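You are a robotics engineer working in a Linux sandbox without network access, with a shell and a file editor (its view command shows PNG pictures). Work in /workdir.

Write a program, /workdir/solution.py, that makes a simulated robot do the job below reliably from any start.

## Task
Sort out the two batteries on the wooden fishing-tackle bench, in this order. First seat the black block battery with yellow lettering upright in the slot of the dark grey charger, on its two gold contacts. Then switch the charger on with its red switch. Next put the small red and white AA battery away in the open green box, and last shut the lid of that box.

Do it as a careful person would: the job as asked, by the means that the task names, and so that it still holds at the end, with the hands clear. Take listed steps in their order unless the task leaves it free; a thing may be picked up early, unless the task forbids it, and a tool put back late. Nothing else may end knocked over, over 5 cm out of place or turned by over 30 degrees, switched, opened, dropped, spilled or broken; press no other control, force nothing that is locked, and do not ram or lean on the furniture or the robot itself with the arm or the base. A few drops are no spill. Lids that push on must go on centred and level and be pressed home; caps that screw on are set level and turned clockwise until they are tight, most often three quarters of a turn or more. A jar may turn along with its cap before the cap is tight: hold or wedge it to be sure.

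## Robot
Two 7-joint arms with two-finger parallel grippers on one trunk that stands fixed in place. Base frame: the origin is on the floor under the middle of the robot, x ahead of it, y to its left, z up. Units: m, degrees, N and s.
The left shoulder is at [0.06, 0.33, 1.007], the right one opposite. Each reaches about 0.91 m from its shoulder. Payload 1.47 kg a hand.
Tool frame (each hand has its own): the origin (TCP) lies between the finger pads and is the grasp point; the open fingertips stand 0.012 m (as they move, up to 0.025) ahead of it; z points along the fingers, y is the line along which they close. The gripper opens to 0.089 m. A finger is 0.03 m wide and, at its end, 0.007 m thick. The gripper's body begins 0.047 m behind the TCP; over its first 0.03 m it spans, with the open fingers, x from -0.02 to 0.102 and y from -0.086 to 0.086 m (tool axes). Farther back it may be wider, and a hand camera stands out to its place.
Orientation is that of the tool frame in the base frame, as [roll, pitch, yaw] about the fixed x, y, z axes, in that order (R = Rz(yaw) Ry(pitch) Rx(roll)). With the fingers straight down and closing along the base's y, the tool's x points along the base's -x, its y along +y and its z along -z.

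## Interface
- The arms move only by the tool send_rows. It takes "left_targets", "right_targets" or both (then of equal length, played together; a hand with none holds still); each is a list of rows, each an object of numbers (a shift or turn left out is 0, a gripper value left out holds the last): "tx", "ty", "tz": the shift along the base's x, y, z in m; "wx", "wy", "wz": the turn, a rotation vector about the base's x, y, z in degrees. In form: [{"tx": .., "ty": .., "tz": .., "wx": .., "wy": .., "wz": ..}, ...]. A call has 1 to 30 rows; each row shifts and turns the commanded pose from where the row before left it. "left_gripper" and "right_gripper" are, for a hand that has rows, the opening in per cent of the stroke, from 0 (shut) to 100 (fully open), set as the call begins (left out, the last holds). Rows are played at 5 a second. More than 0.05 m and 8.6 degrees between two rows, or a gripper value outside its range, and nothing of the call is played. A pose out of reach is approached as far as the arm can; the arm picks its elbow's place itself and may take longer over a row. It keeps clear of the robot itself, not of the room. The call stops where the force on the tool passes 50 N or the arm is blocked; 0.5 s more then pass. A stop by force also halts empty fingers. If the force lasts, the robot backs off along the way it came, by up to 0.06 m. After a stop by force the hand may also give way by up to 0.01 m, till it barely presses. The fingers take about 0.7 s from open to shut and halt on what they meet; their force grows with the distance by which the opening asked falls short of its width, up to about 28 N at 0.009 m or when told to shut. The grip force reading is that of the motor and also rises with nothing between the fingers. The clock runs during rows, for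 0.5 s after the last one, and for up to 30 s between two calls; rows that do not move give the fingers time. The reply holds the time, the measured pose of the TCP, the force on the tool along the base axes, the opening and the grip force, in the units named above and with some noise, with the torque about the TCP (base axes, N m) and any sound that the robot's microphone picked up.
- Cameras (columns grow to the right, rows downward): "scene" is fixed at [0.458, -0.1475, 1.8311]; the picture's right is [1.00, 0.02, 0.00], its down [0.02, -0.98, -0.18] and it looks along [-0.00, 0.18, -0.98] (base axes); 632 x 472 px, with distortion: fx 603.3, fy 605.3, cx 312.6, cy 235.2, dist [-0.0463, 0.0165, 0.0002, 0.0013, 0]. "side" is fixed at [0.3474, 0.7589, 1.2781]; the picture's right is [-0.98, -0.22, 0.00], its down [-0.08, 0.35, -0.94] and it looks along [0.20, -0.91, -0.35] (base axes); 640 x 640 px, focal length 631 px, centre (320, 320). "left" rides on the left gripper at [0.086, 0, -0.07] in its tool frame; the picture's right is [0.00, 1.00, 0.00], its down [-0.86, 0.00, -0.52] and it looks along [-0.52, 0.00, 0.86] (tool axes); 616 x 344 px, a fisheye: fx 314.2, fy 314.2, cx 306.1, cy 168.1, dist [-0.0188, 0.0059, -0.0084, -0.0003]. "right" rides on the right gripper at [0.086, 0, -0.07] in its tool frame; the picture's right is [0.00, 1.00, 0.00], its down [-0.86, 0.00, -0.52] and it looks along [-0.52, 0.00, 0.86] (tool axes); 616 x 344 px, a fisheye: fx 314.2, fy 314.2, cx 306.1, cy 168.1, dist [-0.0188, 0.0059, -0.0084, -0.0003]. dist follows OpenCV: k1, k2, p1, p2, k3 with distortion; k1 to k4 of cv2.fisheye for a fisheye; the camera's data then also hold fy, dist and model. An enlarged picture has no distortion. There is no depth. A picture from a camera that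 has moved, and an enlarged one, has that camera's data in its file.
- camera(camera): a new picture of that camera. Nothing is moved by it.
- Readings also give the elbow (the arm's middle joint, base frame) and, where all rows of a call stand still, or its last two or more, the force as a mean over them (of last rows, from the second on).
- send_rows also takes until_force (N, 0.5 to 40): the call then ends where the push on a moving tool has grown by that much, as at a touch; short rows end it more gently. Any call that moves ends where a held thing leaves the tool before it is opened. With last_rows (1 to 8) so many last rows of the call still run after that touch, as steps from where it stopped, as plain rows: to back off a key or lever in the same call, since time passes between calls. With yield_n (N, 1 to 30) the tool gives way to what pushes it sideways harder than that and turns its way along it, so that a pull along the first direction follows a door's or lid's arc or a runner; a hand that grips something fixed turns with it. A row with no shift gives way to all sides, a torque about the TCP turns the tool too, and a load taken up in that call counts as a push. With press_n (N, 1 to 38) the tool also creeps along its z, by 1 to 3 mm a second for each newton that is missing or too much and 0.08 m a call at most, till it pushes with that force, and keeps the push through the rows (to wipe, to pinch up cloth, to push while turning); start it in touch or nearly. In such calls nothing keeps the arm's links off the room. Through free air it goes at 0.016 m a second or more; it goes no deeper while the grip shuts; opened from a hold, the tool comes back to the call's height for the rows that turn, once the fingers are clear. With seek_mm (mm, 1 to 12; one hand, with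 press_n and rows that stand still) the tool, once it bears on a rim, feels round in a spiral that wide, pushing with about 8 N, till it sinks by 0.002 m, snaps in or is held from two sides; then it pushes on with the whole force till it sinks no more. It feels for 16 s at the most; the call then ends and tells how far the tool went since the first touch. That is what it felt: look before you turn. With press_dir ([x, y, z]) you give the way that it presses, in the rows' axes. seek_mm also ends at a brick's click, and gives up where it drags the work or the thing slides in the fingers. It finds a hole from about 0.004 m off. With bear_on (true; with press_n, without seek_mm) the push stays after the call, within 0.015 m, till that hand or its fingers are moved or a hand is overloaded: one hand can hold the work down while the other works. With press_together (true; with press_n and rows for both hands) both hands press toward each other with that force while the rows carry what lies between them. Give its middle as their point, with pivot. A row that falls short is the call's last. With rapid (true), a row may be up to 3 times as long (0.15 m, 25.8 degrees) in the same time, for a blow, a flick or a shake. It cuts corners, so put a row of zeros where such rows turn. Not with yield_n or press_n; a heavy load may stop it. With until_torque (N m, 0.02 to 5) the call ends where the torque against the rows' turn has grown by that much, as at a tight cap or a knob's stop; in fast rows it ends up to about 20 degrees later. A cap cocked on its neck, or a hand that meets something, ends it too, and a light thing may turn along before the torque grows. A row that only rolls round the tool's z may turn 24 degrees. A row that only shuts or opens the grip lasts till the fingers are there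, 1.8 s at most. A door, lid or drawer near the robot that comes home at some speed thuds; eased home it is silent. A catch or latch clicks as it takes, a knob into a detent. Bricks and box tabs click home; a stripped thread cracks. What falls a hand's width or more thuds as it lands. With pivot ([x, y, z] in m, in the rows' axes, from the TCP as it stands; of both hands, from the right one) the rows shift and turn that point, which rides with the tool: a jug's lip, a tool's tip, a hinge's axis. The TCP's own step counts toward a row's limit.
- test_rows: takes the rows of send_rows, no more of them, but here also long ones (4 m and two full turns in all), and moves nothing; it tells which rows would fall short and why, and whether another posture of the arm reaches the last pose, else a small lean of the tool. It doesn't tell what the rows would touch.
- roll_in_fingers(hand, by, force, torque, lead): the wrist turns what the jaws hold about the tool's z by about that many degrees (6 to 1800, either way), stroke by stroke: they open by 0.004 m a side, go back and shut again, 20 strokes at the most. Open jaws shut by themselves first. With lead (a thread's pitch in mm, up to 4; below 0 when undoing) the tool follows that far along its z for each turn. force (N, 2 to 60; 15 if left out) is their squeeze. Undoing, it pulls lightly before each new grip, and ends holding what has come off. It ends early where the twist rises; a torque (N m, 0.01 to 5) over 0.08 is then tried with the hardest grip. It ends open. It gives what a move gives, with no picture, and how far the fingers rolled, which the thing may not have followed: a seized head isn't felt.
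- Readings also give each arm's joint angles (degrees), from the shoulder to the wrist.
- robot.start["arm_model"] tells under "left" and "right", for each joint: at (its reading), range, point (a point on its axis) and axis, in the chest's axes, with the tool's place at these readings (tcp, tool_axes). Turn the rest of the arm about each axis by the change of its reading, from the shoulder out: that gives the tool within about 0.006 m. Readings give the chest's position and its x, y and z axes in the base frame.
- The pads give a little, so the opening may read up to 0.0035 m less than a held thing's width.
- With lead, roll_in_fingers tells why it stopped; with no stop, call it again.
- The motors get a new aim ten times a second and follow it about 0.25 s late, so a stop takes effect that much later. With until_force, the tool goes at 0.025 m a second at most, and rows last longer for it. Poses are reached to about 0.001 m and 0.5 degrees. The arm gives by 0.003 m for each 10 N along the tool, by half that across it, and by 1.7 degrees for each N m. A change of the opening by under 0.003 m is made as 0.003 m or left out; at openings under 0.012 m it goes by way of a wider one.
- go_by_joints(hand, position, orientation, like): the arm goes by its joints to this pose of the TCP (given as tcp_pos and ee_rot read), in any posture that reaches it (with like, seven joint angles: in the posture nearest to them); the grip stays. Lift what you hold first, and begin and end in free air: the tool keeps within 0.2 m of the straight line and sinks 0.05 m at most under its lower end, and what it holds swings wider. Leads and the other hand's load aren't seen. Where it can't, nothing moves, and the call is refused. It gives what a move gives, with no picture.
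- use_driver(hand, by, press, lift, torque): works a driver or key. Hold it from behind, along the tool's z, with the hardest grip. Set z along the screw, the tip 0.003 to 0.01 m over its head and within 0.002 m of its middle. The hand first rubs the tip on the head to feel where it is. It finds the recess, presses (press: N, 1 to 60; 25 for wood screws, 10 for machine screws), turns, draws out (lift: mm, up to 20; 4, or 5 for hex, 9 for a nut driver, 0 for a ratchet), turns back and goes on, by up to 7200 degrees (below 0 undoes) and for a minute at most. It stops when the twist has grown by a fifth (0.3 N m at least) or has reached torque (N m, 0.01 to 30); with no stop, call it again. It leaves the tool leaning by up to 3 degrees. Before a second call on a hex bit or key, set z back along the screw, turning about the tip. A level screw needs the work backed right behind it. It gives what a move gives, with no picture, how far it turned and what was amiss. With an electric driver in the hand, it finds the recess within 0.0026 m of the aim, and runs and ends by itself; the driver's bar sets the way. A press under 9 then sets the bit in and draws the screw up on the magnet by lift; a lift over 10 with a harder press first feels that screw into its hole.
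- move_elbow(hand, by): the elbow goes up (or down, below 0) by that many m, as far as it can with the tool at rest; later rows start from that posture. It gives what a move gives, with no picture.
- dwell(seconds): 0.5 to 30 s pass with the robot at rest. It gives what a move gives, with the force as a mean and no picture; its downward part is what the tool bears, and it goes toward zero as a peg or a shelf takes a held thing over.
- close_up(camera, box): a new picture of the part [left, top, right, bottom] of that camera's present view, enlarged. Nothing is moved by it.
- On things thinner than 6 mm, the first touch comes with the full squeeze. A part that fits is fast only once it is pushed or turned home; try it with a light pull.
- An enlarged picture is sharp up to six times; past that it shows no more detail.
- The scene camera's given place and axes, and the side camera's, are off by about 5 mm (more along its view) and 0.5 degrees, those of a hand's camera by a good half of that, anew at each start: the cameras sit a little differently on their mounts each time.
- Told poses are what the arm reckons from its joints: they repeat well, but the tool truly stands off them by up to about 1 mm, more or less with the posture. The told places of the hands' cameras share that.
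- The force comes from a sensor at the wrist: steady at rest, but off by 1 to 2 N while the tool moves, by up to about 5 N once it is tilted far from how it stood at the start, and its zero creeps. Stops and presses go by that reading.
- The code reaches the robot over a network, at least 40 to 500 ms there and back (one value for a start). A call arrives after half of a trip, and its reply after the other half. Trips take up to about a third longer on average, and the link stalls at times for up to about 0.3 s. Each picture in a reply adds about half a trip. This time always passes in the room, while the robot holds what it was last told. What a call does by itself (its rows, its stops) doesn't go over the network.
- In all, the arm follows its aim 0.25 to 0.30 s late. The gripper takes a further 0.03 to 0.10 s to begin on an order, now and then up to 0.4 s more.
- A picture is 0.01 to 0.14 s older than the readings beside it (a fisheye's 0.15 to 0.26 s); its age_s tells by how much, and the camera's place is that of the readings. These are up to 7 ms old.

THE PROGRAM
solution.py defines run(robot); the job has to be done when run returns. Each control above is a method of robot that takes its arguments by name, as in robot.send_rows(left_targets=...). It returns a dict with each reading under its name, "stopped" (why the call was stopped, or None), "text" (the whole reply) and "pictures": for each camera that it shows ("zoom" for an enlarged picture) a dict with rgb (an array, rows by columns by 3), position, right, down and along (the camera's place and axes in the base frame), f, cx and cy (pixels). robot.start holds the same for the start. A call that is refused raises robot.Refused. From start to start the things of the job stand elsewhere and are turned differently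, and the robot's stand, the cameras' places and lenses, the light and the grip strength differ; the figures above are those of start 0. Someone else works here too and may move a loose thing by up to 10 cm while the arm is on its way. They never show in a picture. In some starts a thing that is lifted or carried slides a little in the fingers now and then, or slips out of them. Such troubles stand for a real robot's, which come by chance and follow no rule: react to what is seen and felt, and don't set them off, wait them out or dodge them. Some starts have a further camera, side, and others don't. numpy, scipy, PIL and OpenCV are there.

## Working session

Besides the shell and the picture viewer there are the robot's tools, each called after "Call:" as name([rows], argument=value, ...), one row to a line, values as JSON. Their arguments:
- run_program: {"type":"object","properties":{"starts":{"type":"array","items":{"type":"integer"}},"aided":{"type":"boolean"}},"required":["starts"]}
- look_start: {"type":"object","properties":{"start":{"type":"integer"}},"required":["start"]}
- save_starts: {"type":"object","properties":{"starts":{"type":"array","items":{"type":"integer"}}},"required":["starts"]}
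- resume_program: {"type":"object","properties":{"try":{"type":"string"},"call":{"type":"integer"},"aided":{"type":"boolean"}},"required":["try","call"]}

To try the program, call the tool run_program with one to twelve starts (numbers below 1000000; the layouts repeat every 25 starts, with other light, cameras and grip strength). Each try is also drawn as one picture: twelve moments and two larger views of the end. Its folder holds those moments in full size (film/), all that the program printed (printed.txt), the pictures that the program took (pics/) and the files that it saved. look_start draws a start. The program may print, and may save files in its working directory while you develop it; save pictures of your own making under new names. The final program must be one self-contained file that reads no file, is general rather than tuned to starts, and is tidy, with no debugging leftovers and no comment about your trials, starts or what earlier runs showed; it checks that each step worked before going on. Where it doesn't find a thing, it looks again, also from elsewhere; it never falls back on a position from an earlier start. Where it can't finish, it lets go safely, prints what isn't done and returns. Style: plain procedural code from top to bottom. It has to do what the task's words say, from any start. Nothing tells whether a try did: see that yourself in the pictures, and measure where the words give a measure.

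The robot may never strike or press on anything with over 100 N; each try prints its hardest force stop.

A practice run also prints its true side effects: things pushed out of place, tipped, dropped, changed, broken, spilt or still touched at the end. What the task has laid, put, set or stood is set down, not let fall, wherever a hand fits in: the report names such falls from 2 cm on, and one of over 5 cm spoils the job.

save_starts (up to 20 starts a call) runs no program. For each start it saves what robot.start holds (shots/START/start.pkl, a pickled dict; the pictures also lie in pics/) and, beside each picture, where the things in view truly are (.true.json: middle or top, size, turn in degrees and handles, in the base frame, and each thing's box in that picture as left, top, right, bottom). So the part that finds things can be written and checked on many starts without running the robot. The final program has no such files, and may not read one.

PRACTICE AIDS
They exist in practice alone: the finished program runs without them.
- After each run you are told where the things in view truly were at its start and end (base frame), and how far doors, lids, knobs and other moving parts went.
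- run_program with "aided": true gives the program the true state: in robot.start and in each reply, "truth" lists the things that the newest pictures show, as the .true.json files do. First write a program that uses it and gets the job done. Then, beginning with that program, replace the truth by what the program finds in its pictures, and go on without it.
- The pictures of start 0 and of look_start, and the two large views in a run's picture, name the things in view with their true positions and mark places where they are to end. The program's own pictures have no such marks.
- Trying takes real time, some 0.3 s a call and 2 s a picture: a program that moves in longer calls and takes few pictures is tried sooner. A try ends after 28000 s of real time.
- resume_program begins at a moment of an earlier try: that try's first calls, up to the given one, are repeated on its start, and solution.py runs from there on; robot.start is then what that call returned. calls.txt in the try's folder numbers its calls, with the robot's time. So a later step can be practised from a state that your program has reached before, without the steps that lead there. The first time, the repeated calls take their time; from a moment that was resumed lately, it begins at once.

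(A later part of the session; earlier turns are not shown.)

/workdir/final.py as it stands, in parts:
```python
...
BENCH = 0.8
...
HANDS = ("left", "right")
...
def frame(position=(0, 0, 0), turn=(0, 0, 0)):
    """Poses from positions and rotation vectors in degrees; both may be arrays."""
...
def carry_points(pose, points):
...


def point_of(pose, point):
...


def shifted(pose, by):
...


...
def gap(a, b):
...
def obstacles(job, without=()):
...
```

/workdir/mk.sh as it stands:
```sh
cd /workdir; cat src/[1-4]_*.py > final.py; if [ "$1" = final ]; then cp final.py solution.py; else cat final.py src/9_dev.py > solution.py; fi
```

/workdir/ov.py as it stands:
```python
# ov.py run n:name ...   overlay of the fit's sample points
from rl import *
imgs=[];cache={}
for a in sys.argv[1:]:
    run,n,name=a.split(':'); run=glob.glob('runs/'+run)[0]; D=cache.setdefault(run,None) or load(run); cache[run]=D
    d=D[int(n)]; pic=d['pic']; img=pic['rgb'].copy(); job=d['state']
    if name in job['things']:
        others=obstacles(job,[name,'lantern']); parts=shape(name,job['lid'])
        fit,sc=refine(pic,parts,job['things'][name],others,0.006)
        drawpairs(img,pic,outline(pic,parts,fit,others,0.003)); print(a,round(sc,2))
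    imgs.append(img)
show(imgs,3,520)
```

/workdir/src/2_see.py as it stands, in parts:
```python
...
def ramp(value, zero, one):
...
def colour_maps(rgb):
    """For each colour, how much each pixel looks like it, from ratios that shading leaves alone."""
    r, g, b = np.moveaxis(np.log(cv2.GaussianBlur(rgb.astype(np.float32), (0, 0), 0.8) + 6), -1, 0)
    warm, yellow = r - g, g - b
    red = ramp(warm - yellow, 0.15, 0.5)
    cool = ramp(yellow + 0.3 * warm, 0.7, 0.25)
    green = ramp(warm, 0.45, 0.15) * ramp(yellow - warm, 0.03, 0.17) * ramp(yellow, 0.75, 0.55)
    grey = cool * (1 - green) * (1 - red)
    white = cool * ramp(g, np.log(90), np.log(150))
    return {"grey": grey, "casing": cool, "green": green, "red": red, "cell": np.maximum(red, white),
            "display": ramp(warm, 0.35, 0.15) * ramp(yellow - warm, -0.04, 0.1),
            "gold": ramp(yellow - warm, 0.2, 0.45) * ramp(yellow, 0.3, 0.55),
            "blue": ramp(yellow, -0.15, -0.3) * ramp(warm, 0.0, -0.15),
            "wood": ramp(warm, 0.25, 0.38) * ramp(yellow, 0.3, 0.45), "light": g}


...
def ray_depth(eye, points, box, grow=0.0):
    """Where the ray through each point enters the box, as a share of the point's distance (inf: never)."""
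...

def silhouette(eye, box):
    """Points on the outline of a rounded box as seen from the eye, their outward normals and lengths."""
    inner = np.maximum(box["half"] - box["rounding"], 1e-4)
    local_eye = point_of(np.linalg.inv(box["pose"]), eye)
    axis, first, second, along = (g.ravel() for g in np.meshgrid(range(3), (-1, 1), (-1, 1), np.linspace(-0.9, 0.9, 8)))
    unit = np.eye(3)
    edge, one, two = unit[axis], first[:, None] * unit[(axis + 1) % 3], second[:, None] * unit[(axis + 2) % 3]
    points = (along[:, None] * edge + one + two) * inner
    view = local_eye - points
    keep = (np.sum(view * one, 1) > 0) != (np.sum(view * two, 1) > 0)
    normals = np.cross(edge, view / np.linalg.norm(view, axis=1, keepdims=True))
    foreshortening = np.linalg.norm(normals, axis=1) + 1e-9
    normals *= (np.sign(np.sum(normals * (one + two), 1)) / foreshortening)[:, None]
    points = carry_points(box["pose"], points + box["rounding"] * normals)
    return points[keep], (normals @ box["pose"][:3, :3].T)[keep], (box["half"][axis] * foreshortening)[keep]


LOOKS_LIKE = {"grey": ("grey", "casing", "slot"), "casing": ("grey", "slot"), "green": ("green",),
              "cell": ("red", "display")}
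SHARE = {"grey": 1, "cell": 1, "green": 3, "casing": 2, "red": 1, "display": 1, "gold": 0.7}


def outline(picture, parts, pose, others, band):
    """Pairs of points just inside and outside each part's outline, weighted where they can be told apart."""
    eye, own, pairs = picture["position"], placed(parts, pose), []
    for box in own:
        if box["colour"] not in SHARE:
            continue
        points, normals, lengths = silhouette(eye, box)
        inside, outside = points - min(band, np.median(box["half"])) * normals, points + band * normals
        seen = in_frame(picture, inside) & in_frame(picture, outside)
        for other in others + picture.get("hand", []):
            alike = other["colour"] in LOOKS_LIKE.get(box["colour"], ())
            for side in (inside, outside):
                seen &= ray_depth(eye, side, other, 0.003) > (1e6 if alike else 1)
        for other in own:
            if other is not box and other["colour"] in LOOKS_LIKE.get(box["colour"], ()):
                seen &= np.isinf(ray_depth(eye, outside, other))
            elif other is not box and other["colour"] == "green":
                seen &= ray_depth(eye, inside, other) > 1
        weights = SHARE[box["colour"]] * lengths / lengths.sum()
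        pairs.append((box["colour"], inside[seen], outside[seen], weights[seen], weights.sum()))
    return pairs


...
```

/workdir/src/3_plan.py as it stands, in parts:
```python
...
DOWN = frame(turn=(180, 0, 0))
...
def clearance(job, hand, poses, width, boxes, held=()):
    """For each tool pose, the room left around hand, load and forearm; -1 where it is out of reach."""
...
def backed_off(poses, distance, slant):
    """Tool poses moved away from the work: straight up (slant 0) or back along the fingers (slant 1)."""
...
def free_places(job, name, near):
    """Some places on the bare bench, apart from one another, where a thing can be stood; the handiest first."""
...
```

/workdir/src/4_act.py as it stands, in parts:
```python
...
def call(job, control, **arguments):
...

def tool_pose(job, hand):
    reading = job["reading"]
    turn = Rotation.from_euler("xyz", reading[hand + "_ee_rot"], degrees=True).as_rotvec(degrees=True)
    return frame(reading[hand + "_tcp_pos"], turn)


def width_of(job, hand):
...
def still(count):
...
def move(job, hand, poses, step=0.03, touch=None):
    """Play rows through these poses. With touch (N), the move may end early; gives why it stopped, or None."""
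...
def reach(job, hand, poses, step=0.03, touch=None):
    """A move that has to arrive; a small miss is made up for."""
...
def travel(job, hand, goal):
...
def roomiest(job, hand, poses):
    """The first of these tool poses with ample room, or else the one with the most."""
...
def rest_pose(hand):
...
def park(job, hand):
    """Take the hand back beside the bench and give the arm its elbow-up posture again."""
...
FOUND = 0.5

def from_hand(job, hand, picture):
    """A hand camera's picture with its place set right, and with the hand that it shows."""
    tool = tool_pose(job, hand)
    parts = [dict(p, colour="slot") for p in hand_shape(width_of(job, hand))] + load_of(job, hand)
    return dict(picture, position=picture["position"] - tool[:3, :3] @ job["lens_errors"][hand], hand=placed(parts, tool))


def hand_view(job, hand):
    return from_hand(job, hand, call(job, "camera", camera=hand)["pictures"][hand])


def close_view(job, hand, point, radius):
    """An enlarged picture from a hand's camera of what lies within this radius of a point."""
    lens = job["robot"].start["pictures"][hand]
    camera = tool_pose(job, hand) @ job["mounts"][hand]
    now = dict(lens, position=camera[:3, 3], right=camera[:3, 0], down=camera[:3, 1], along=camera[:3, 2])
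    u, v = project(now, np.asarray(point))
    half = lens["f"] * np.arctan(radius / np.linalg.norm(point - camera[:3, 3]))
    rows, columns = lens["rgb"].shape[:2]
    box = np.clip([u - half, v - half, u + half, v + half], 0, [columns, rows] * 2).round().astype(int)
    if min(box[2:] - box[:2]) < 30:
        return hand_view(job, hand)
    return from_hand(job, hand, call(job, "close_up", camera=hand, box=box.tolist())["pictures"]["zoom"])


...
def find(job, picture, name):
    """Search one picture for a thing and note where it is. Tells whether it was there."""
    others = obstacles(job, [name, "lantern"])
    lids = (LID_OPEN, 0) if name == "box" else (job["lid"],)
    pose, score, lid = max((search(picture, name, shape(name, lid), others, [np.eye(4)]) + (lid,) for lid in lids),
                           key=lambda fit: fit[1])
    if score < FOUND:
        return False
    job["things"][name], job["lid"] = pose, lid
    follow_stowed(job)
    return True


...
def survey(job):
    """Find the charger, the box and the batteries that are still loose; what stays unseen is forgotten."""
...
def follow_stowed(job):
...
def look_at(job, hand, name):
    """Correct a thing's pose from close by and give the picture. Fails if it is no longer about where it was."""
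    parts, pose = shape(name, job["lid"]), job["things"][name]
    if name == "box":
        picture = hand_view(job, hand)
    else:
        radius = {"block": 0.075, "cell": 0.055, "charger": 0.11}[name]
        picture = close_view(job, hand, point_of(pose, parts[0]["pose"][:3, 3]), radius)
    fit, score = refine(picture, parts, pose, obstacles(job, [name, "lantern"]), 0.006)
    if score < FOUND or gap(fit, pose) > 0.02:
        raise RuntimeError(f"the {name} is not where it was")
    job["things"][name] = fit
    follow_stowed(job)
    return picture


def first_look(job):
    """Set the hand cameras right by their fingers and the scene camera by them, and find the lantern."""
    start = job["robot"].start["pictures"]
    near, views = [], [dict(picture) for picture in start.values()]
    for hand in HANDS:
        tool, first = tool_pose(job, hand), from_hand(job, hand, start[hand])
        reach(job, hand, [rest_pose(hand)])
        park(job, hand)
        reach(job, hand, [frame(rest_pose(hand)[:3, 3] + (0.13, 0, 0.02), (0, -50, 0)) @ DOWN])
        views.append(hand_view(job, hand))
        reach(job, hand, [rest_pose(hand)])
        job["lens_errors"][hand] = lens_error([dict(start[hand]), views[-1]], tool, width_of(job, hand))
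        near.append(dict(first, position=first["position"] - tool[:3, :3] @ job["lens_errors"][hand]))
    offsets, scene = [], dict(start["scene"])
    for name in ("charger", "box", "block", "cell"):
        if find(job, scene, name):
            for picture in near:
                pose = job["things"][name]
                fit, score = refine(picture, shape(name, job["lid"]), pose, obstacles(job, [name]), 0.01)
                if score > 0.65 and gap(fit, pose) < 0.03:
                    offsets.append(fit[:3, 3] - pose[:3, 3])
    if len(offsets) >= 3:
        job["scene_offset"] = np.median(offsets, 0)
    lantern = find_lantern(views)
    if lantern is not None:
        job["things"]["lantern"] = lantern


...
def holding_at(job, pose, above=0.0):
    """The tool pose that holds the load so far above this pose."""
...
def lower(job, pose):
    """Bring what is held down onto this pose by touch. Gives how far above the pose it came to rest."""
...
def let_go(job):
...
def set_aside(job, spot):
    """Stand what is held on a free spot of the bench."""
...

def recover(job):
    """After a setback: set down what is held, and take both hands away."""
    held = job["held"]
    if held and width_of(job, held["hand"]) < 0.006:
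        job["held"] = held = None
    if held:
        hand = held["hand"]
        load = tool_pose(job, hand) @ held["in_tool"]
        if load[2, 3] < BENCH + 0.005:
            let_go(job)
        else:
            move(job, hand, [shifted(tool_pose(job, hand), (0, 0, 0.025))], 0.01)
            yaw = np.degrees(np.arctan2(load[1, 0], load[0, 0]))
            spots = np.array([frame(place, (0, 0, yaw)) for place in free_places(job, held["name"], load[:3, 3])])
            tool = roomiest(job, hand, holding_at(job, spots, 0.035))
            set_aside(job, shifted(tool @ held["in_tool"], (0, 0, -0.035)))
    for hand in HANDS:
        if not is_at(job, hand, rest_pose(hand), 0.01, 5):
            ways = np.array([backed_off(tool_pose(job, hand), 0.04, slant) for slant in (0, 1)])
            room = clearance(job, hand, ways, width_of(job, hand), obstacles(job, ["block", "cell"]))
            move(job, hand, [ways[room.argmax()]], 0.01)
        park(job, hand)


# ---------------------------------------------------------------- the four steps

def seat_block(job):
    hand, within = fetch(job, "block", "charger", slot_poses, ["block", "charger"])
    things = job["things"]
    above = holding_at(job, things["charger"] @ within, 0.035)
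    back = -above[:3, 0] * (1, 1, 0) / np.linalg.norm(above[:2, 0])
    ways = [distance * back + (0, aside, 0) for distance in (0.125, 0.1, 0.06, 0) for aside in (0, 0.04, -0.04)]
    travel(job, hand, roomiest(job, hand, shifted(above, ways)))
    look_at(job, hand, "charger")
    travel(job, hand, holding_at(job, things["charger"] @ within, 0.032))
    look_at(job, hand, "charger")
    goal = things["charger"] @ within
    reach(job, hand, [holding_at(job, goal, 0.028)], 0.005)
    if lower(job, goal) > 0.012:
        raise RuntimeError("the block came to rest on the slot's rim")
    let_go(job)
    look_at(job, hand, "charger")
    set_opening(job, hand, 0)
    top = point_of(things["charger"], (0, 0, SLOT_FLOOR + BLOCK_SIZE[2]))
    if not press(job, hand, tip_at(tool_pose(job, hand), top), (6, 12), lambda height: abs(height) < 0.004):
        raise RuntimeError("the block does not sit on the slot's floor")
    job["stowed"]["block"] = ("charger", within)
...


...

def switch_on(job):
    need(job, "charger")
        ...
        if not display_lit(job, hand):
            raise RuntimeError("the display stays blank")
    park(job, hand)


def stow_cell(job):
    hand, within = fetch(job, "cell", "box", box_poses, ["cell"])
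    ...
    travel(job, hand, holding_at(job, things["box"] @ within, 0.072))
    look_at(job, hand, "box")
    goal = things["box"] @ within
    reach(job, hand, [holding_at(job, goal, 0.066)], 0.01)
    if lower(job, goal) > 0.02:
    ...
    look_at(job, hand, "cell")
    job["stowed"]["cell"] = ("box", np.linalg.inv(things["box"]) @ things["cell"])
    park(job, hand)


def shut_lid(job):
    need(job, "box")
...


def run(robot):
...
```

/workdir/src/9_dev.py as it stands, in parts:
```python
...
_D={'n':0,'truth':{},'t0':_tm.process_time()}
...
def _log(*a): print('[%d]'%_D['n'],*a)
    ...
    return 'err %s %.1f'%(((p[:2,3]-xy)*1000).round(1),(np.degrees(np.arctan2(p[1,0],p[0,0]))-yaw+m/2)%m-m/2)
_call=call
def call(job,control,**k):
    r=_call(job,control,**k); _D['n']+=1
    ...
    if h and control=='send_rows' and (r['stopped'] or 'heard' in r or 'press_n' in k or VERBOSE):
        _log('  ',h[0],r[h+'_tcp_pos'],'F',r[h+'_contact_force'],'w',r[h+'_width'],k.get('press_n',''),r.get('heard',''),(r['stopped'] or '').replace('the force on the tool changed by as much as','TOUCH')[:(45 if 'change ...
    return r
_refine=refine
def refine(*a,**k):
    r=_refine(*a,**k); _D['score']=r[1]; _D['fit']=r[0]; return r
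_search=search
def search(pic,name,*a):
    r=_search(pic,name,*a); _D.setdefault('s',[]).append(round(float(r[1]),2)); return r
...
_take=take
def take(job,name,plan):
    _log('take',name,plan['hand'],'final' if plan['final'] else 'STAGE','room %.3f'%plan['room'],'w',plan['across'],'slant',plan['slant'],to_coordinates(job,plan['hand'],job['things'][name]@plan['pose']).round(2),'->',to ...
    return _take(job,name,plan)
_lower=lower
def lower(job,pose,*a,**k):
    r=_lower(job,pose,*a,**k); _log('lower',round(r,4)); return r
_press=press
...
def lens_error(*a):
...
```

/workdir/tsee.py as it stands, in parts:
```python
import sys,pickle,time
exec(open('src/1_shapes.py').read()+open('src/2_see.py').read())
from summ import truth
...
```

View /workdir/pics/m.png

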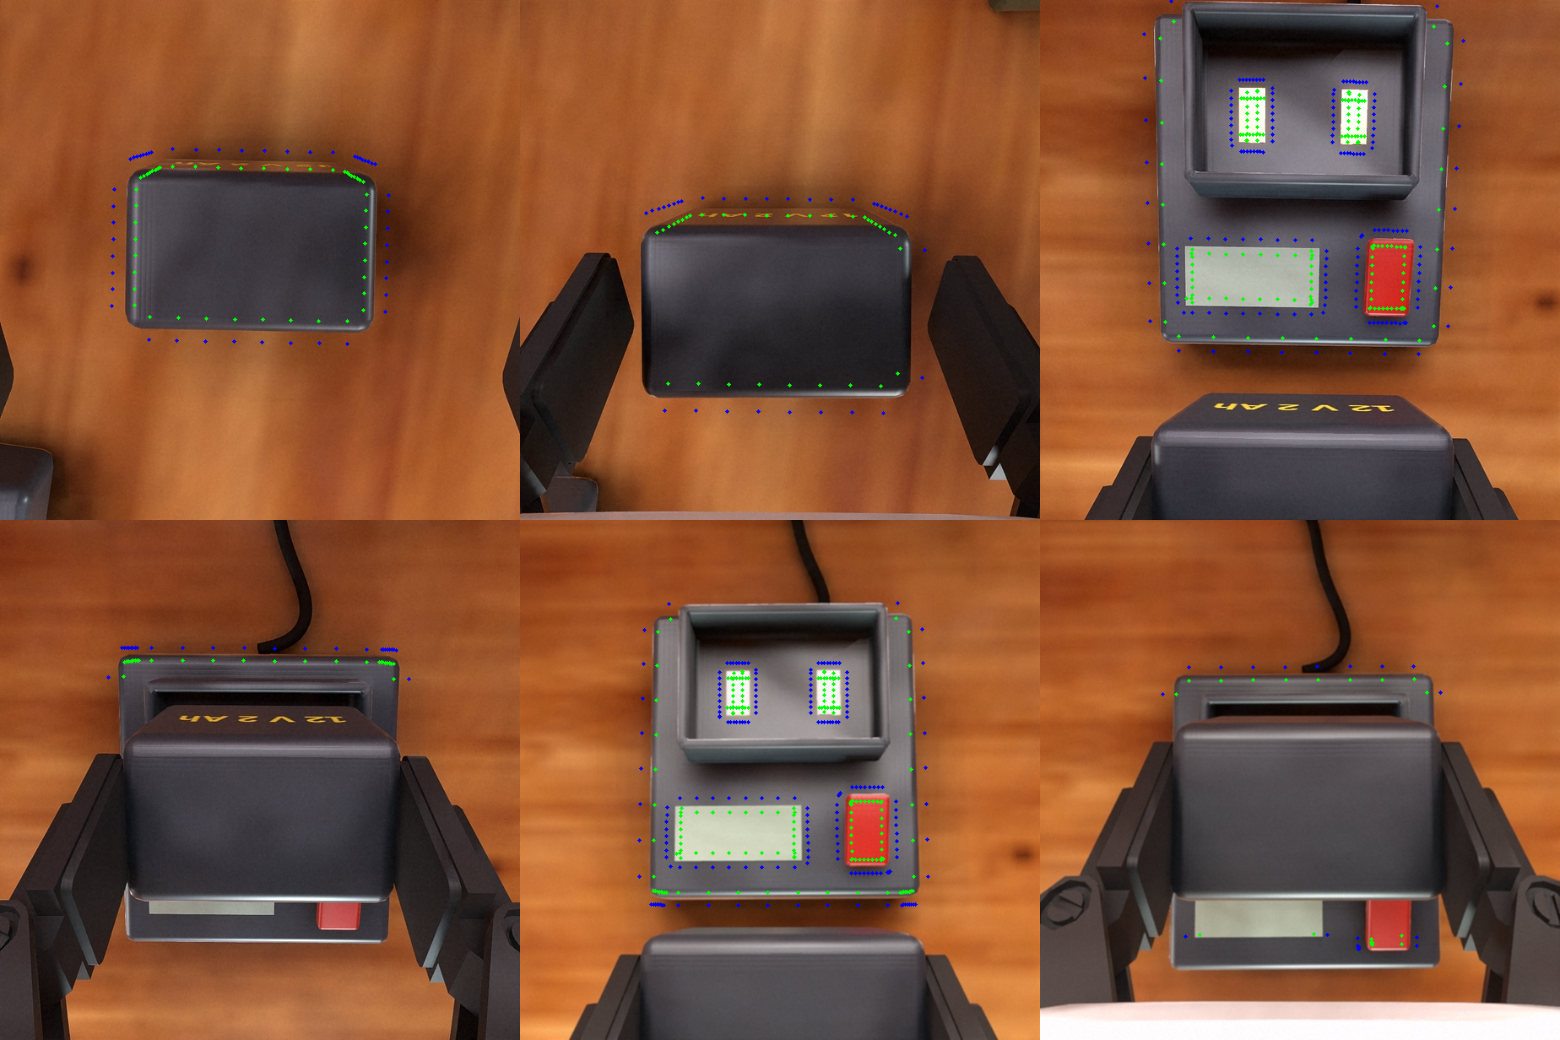

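```bash
cd /workdir; export OMP_NUM_THREADS=1 OPENBLAS_NUM_THREADS=1; python3 - <<'E'
p='src/2_see.py'; s=open(p).read()
a=s.index('def silhouette'); b=s.index('LOOKS_LIKE = ')
s=s[:a]+'''def silhouette(eye, box):
    """Points on the outline of a rounded box as seen from the eye, their outward normals and lengths.

    A face seen nearly edge-on mirrors the bench, so each point comes with a second one at which the box's own
    colour is sure to begin.
    """
    inner = np.maximum(box["half"] - box["rounding"], 1e-4)
    local_eye = point_of(np.linalg.inv(box["pose"]), eye)
    axis, first, second, along = (g.ravel() for g in np.meshgrid(range(3), (-1, 1), (-1, 1), np.linspace(-0.9, 0.9, 8)))
    unit = np.eye(3)
    edge, one, two = unit[axis], first[:, None] * unit[(axis + 1) % 3], second[:, None] * unit[(axis + 2) % 3]
    points = (along[:, None] * edge + one + two) * inner
    view = (local_eye - points) / np.linalg.norm(local_eye - points, axis=1, keepdims=True)
    facing = np.array([np.sum(view * one, 1), np.sum(view * two, 1)])
    keep = (facing[0] > 0) != (facing[1] > 0)
    normals = np.cross(edge, view)
    foreshortening = np.linalg.norm(normals, axis=1) + 1e-9
    normals *= (np.sign(np.sum(normals * (one + two), 1)) / foreshortening)[:, None]
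    sure, front = points.copy(), np.abs(local_eye).argmax()
    sure[facing.max(0) < 0.3, front] = np.sign(local_eye[front]) * inner[front]
    points, sure = (carry_points(box["pose"], p + box["rounding"] * normals)[keep] for p in (points, sure))
    return points, sure, (normals @ box["pose"][:3, :3].T)[keep], (box["half"][axis] * foreshortening)[keep]


'''+s[b:]
s=s.replace('''        points, normals, lengths = silhouette(eye, box)
        inside, outside = points - min(''','''        points, sure, normals, lengths = silhouette(eye, box)
        inside, outside = sure - min(''')
s=s.replace("seen &= ray_depth(eye, side, other, 0.003)","seen &= ray_depth(eye, side, other, 0.002)")
s=s.replace('''            "gold": ramp(yellow - warm, 0.2, 0.45) * ramp(yellow, 0.3, 0.55),''','''            "gold": np.maximum(ramp(yellow - warm, 0.2, 0.45) * ramp(yellow, 0.3, 0.55), ramp(g, np.log(180), np.log(230))),''')
open(p,'w').write(s)

p='src/4_act.py'; s=open(p).read()
s=s.replace('''    fit, score = refine(picture, parts, pose, obstacles(job, [name, "lantern"]), 0.006)
    if score < FOUND or gap(fit, pose) > 0.02:''','''    others = obstacles(job, [name, "lantern"])
    fit, score = max((refine(picture, parts, pose, others, reach) for reach in (0.005, 0.012)), key=lambda fit: fit[1])
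    if score < FOUND or gap(fit, pose) > 0.02:''')
s=s.replace('''def tool_pose(job, hand):
    reading = job["reading"]
    turn = Rotation.from_euler("xyz", reading[hand + "_ee_rot"], degrees=True).as_rotvec(degrees=True)
    return frame(reading[hand + "_tcp_pos"], turn)
''','''def pose_in(reading, hand):
    turn = Rotation.from_euler("xyz", reading[hand + "_ee_rot"], degrees=True).as_rotvec(degrees=True)
    return frame(reading[hand + "_tcp_pos"], turn)


def tool_pose(job, hand):
    return pose_in(job["reading"], hand)
''')
a=s.index('def first_look'); b=s.index('    offsets, scene = ')
s=s[:a]+'''def first_look(job):
    """Set the hand cameras right by their fingers and the scene camera by them, and find the lantern."""
    start = job["robot"].start["pictures"]
    near, views = [], [dict(picture) for picture in start.values()]
    for hand in HANDS:
        reach(job, hand, [frame(rest_pose(hand)[:3, 3] + (0.13, 0, 0.02), (0, -50, 0)) @ DOWN])
        views.append(hand_view(job, hand))
        reach(job, hand, [rest_pose(hand)])
        tool = pose_in(job["robot"].start, hand)
        job["lens_errors"][hand] = lens_error([dict(start[hand]), views[-1]], tool, width_of(job, hand))
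        near.append(from_hand(job, hand, start[hand], tool))
'''+s[b:]
s=s.replace('''def from_hand(job, hand, picture):
    """A hand camera's picture with its place set right, and with the hand that it shows."""
    tool = tool_pose(job, hand)
''','''def from_hand(job, hand, picture, tool):
    """A hand camera's picture with its place set right, and with the hand that it shows."""
''')
s=s.replace('''    return from_hand(job, hand, call(job, "camera", camera=hand)["pictures"][hand])''','''    picture = call(job, "camera", camera=hand)["pictures"][hand]
    return from_hand(job, hand, picture, tool_pose(job, hand))''')
s=s.replace('''    return from_hand(job, hand, call(job, "close_up", camera=hand, box=box.tolist())["pictures"]["zoom"])''','''    picture = call(job, "close_up", camera=hand, box=box.tolist())["pictures"]["zoom"]
    return from_hand(job, hand, picture, tool_pose(job, hand))''')
a=s.index('def recover'); b=s.index('# ---------------------------------------------------------------- the four steps')
s=s[:a]+'''def free_the_hand(job):
    """Set down what is still held after a setback, where it stands or else on a free spot."""
    held = job["held"]
    hand = held["hand"]
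    call(job, "send_rows", **{hand + "_targets": still(6)})
    load = tool_pose(job, hand) @ held["in_tool"]
    if width_of(job, hand) < 0.006:
        job["held"] = None
    elif load[2, 3] < BENCH + 0.005:
        let_go(job)
    else:
        held["across"] = width_of(job, hand)
        reach(job, hand, [shifted(tool_pose(job, hand), (0, 0, 0.025))], 0.01)
        yaw = np.degrees(np.arctan2(load[1, 0], load[0, 0]))
        places = free_places(job, held["name"], load[:3, 3])
        if not places:
            raise RuntimeError("there is no free spot on the bench")
        tool = roomiest(job, hand, holding_at(job, frame(places, (0, 0, yaw)), 0.035))
        set_aside(job, shifted(tool @ held["in_tool"], (0, 0, -0.035)))


def withdraw(job):
    """End with both hands empty and beside the bench."""
    if job["held"]:
        free_the_hand(job)
    for hand in HANDS:
        if tool_pose(job, hand)[2, 3] < BENCH + 0.2:
            ways = np.array([backed_off(tool_pose(job, hand), 0.04, slant) for slant in (0, 1)])
            room = clearance(job, hand, ways, width_of(job, hand), obstacles(job, ["block", "cell"]))
            move(job, hand, [ways[room.argmax()]], 0.01)
        park(job, hand)


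'''+s[b:]
s=s.replace('''    above = holding_at(job, things["charger"] @ within, 0.035)
    back = -above[:3, 0] * (1, 1, 0) / np.linalg.norm(above[:2, 0])
    ways = [distance * back + (0, aside, 0) for distance in (0.125, 0.1, 0.06, 0) for aside in (0, 0.04, -0.04)]
    travel(job, hand, roomiest(job, hand, shifted(above, ways)))
    look_at(job, hand, "charger")
    travel(job, hand, holding_at(job, things["charger"] @ within, 0.032))
    look_at(job, hand, "charger")
    goal = things["charger"] @ within
    reach(job, hand, [holding_at(job, goal, 0.028)], 0.005)
    if lower(job, goal) > 0.012:''','''    above = holding_at(job, things["charger"] @ within, 0.02)
    back = -above[:3, 0] * (1, 1, 0) / np.linalg.norm(above[:2, 0])
    ways = [distance * back + (0, aside, up) for up in (0, 0.04, 0.1) for distance in (0.135, 0.11) for aside in (0, 0.04, -0.04, 0.08)]
    travel(job, hand, roomiest(job, hand, shifted(above, ways)))
    look_at(job, hand, "charger")
    goal = things["charger"] @ within
    travel(job, hand, holding_at(job, goal, 0.04))
    if lower(job, goal) > 0.014:''')
for st in ('seat_block','switch_on','stow_cell','shut_lid'):
    s=s.replace(f'def {st}(job):\n',f'def {st}(job):\n    survey(job)\n')
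s=s.replace('''    follow_stowed(job)
    park(job, hand)
''','''    follow_stowed(job)
''').replace('''            raise RuntimeError("the display stays blank")
    park(job, hand)
''','''            raise RuntimeError("the display stays blank")
''').replace('''@ things["cell"])
    park(job, hand)
''','''@ things["cell"])
''').replace('''    look_at(job, hand, "box")
    park(job, hand)
''','''    look_at(job, hand, "box")
''')
a=s.index('    first_look(job)\n    for step')
s=s[:a]+'''    for step in (first_look, seat_block, switch_on, stow_cell, shut_lid, withdraw):
        for _ in range(8):
            try:
                withdraw(job)
                step(job)
                break
            except RuntimeError as trouble:
                print(f"{step.__name__}: {trouble}")
        else:
            print("not done:", step.__name__)
            return
    print("All done.")
'''
open(p,'w').write(s)

p='src/9_dev.py'; s=open(p).read()
s=s.replace('''    r=_lower(job,pose,*a,**k);''','''    h=job['held']['hand']; close_view(job,h,point_of(tool_pose(job,h),(0,0,0.02)),0.07)
    r=_lower(job,pose,*a,**k);''')
s=s.replace('''    r=_refine(*a,**k); _D['score']=r[1]; _D['fit']=r[0]; return r''','''    r=_refine(*a,**k)
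    if not(len(a)>4 and a[4]==0.012 and r[1]<_D['score']): _D['score']=r[1]; _D['fit']=r[0]
    return r''')
s=s.replace("""(r['stopped'] or '').replace('the force on the tool changed by as much as','TOUCH')[:(45 if 'changed by' in (r['stopped'] or '') else 150)]""","""_why(r['stopped']),'t=%.1f'%r['clock']""")
s=s.replace("_call=call\n","def _why(s): return '' if not s else 'TOUCH' if 'changed by' in s else 'SLIP '+s[8:17] if 'left the tool' in s else s[:150]\n_call=call\n")
s=s.replace("    return _take(job,name,plan)","    _take(job,name,plan); _log('lifted t=%.1f'%job['reading']['clock'],job['reading'][plan['hand']+'_grip_force'])")
s+="_run2=run\ndef run(robot):\n    import sys,io\n    o=sys.stdout; sys.stdout=open('log.txt','w',buffering=1)\n    try: _run2(robot)\n    finally:\n        sys.stdout.close(); sys.stdout=o; print(''.join(l[:110].rstrip()+'\\n' for l in open('log.txt') if not l.startswith('[')))\n"
open(p,'w').write(s)
E
sh mk.sh; python3 -c "import solution"; python3 ov.py 006_start5:12:block 006_start5:16:block 006_start5:45:charger 006_start5:41:block 006_start5:60:block 006_start0:20:charger; (python3 tsee.py scene 0 18 > o1 & python3 tsee.py scene 18 35 > o2; wait); cat o1 o2 | awk '{print $1,$4,$10,$16,$17-$5,$18-$6,$19,$22}' | column -c 200
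```

```text
006_start5:12:block 0.91
006_start5:16:block 0.86
006_start5:45:charger 0.98
006_start5:41:block 0.95
006_start5:60:block 0.05
006_start0:20:charger 1.0bash: column: command not found
```

```bash
cd /workdir; cat o1 o2 | awk '{printf "%s:%s,%s,%s(%.0f,%.0f,%.0f),%s  ", $1,$4,$10,$16,$17-$5,$18-$6,$19,$22}'
```

```text
0:0.92,0.90,0.98(0,0,-0),0.89  1:0.92,0.74,0.96(-1,0,1),0.73  2:0.79,0.88,0.86(2,1,-1),0.98  3:0.86,0.92,0.94(0,-2,1),0.77  4:0.88,0.92,0.95(0,2,-1),0.99  5:0.85,0.91,0.95(-0,-1,1),0.93  6:0.84,0.87,0.94(-1,2,-2),0.96  7:0.76,0.73,0.87(-3,0,2),0.97  8:0.91,0.92,0.88(1,2,-0),0.97  9:0.82,0.81,0.86(0,1,1),0.84  10:0.93,0.90,0.99(-0,-0,-1),0.99  11:0.85,0.96,0.71(1,0,-0),0.88  12:0.79,0.95,0.89(0,-2,0),0.86  13:0.73,0.86,0.92(-1,0,-2),0.91  14:0.58,0.76,0.72(-0,-1,0),0.93  15:0.84,0.80,0.87(-0,2,-1),0.82  16:0.85,0.84,0.84(2,-2,-1),0.85  17:0.85,0.84,0.94(1,-2,1),0.88  18:0.83,0.84,0.92(-1,-2,1),0.82  19:0.90,0.88,0.98(1,-1,1),0.94  20:0.88,0.89,0.98(2,2,0),0.91  21:0.80,0.89,0.69(-0,1,1),0.84  22:0.82,0.86,0.97(-1,2,-2),0.91  23:0.85,0.83,0.86(-2,3,-1),0.95  24:0.82,0.85,0.89(0,1,0),0.85  25:0.87,0.83,0.95(0,1,1),0.86  26:0.86,0.83,0.99(0,1,-1),0.85  27:0.85,0.87,0.95(1,1,-1),0.90  28:0.81,0.92,0.99(2,-1,-2),0.81  29:0.87,0.92,0.98(-1,1,-1),0.98  30:0.91,0.82,0.99(0,3,-1),0.86  31:0.89,0.63,0.90(1,-0,-3),0.88  32:0.83,0.88,0.98(1,2,-2),0.97  33:0.87,0.89,0.87(1,1,-2),0.89  34:0.88,0.95,0.96(0,-1,7),0.82  
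```

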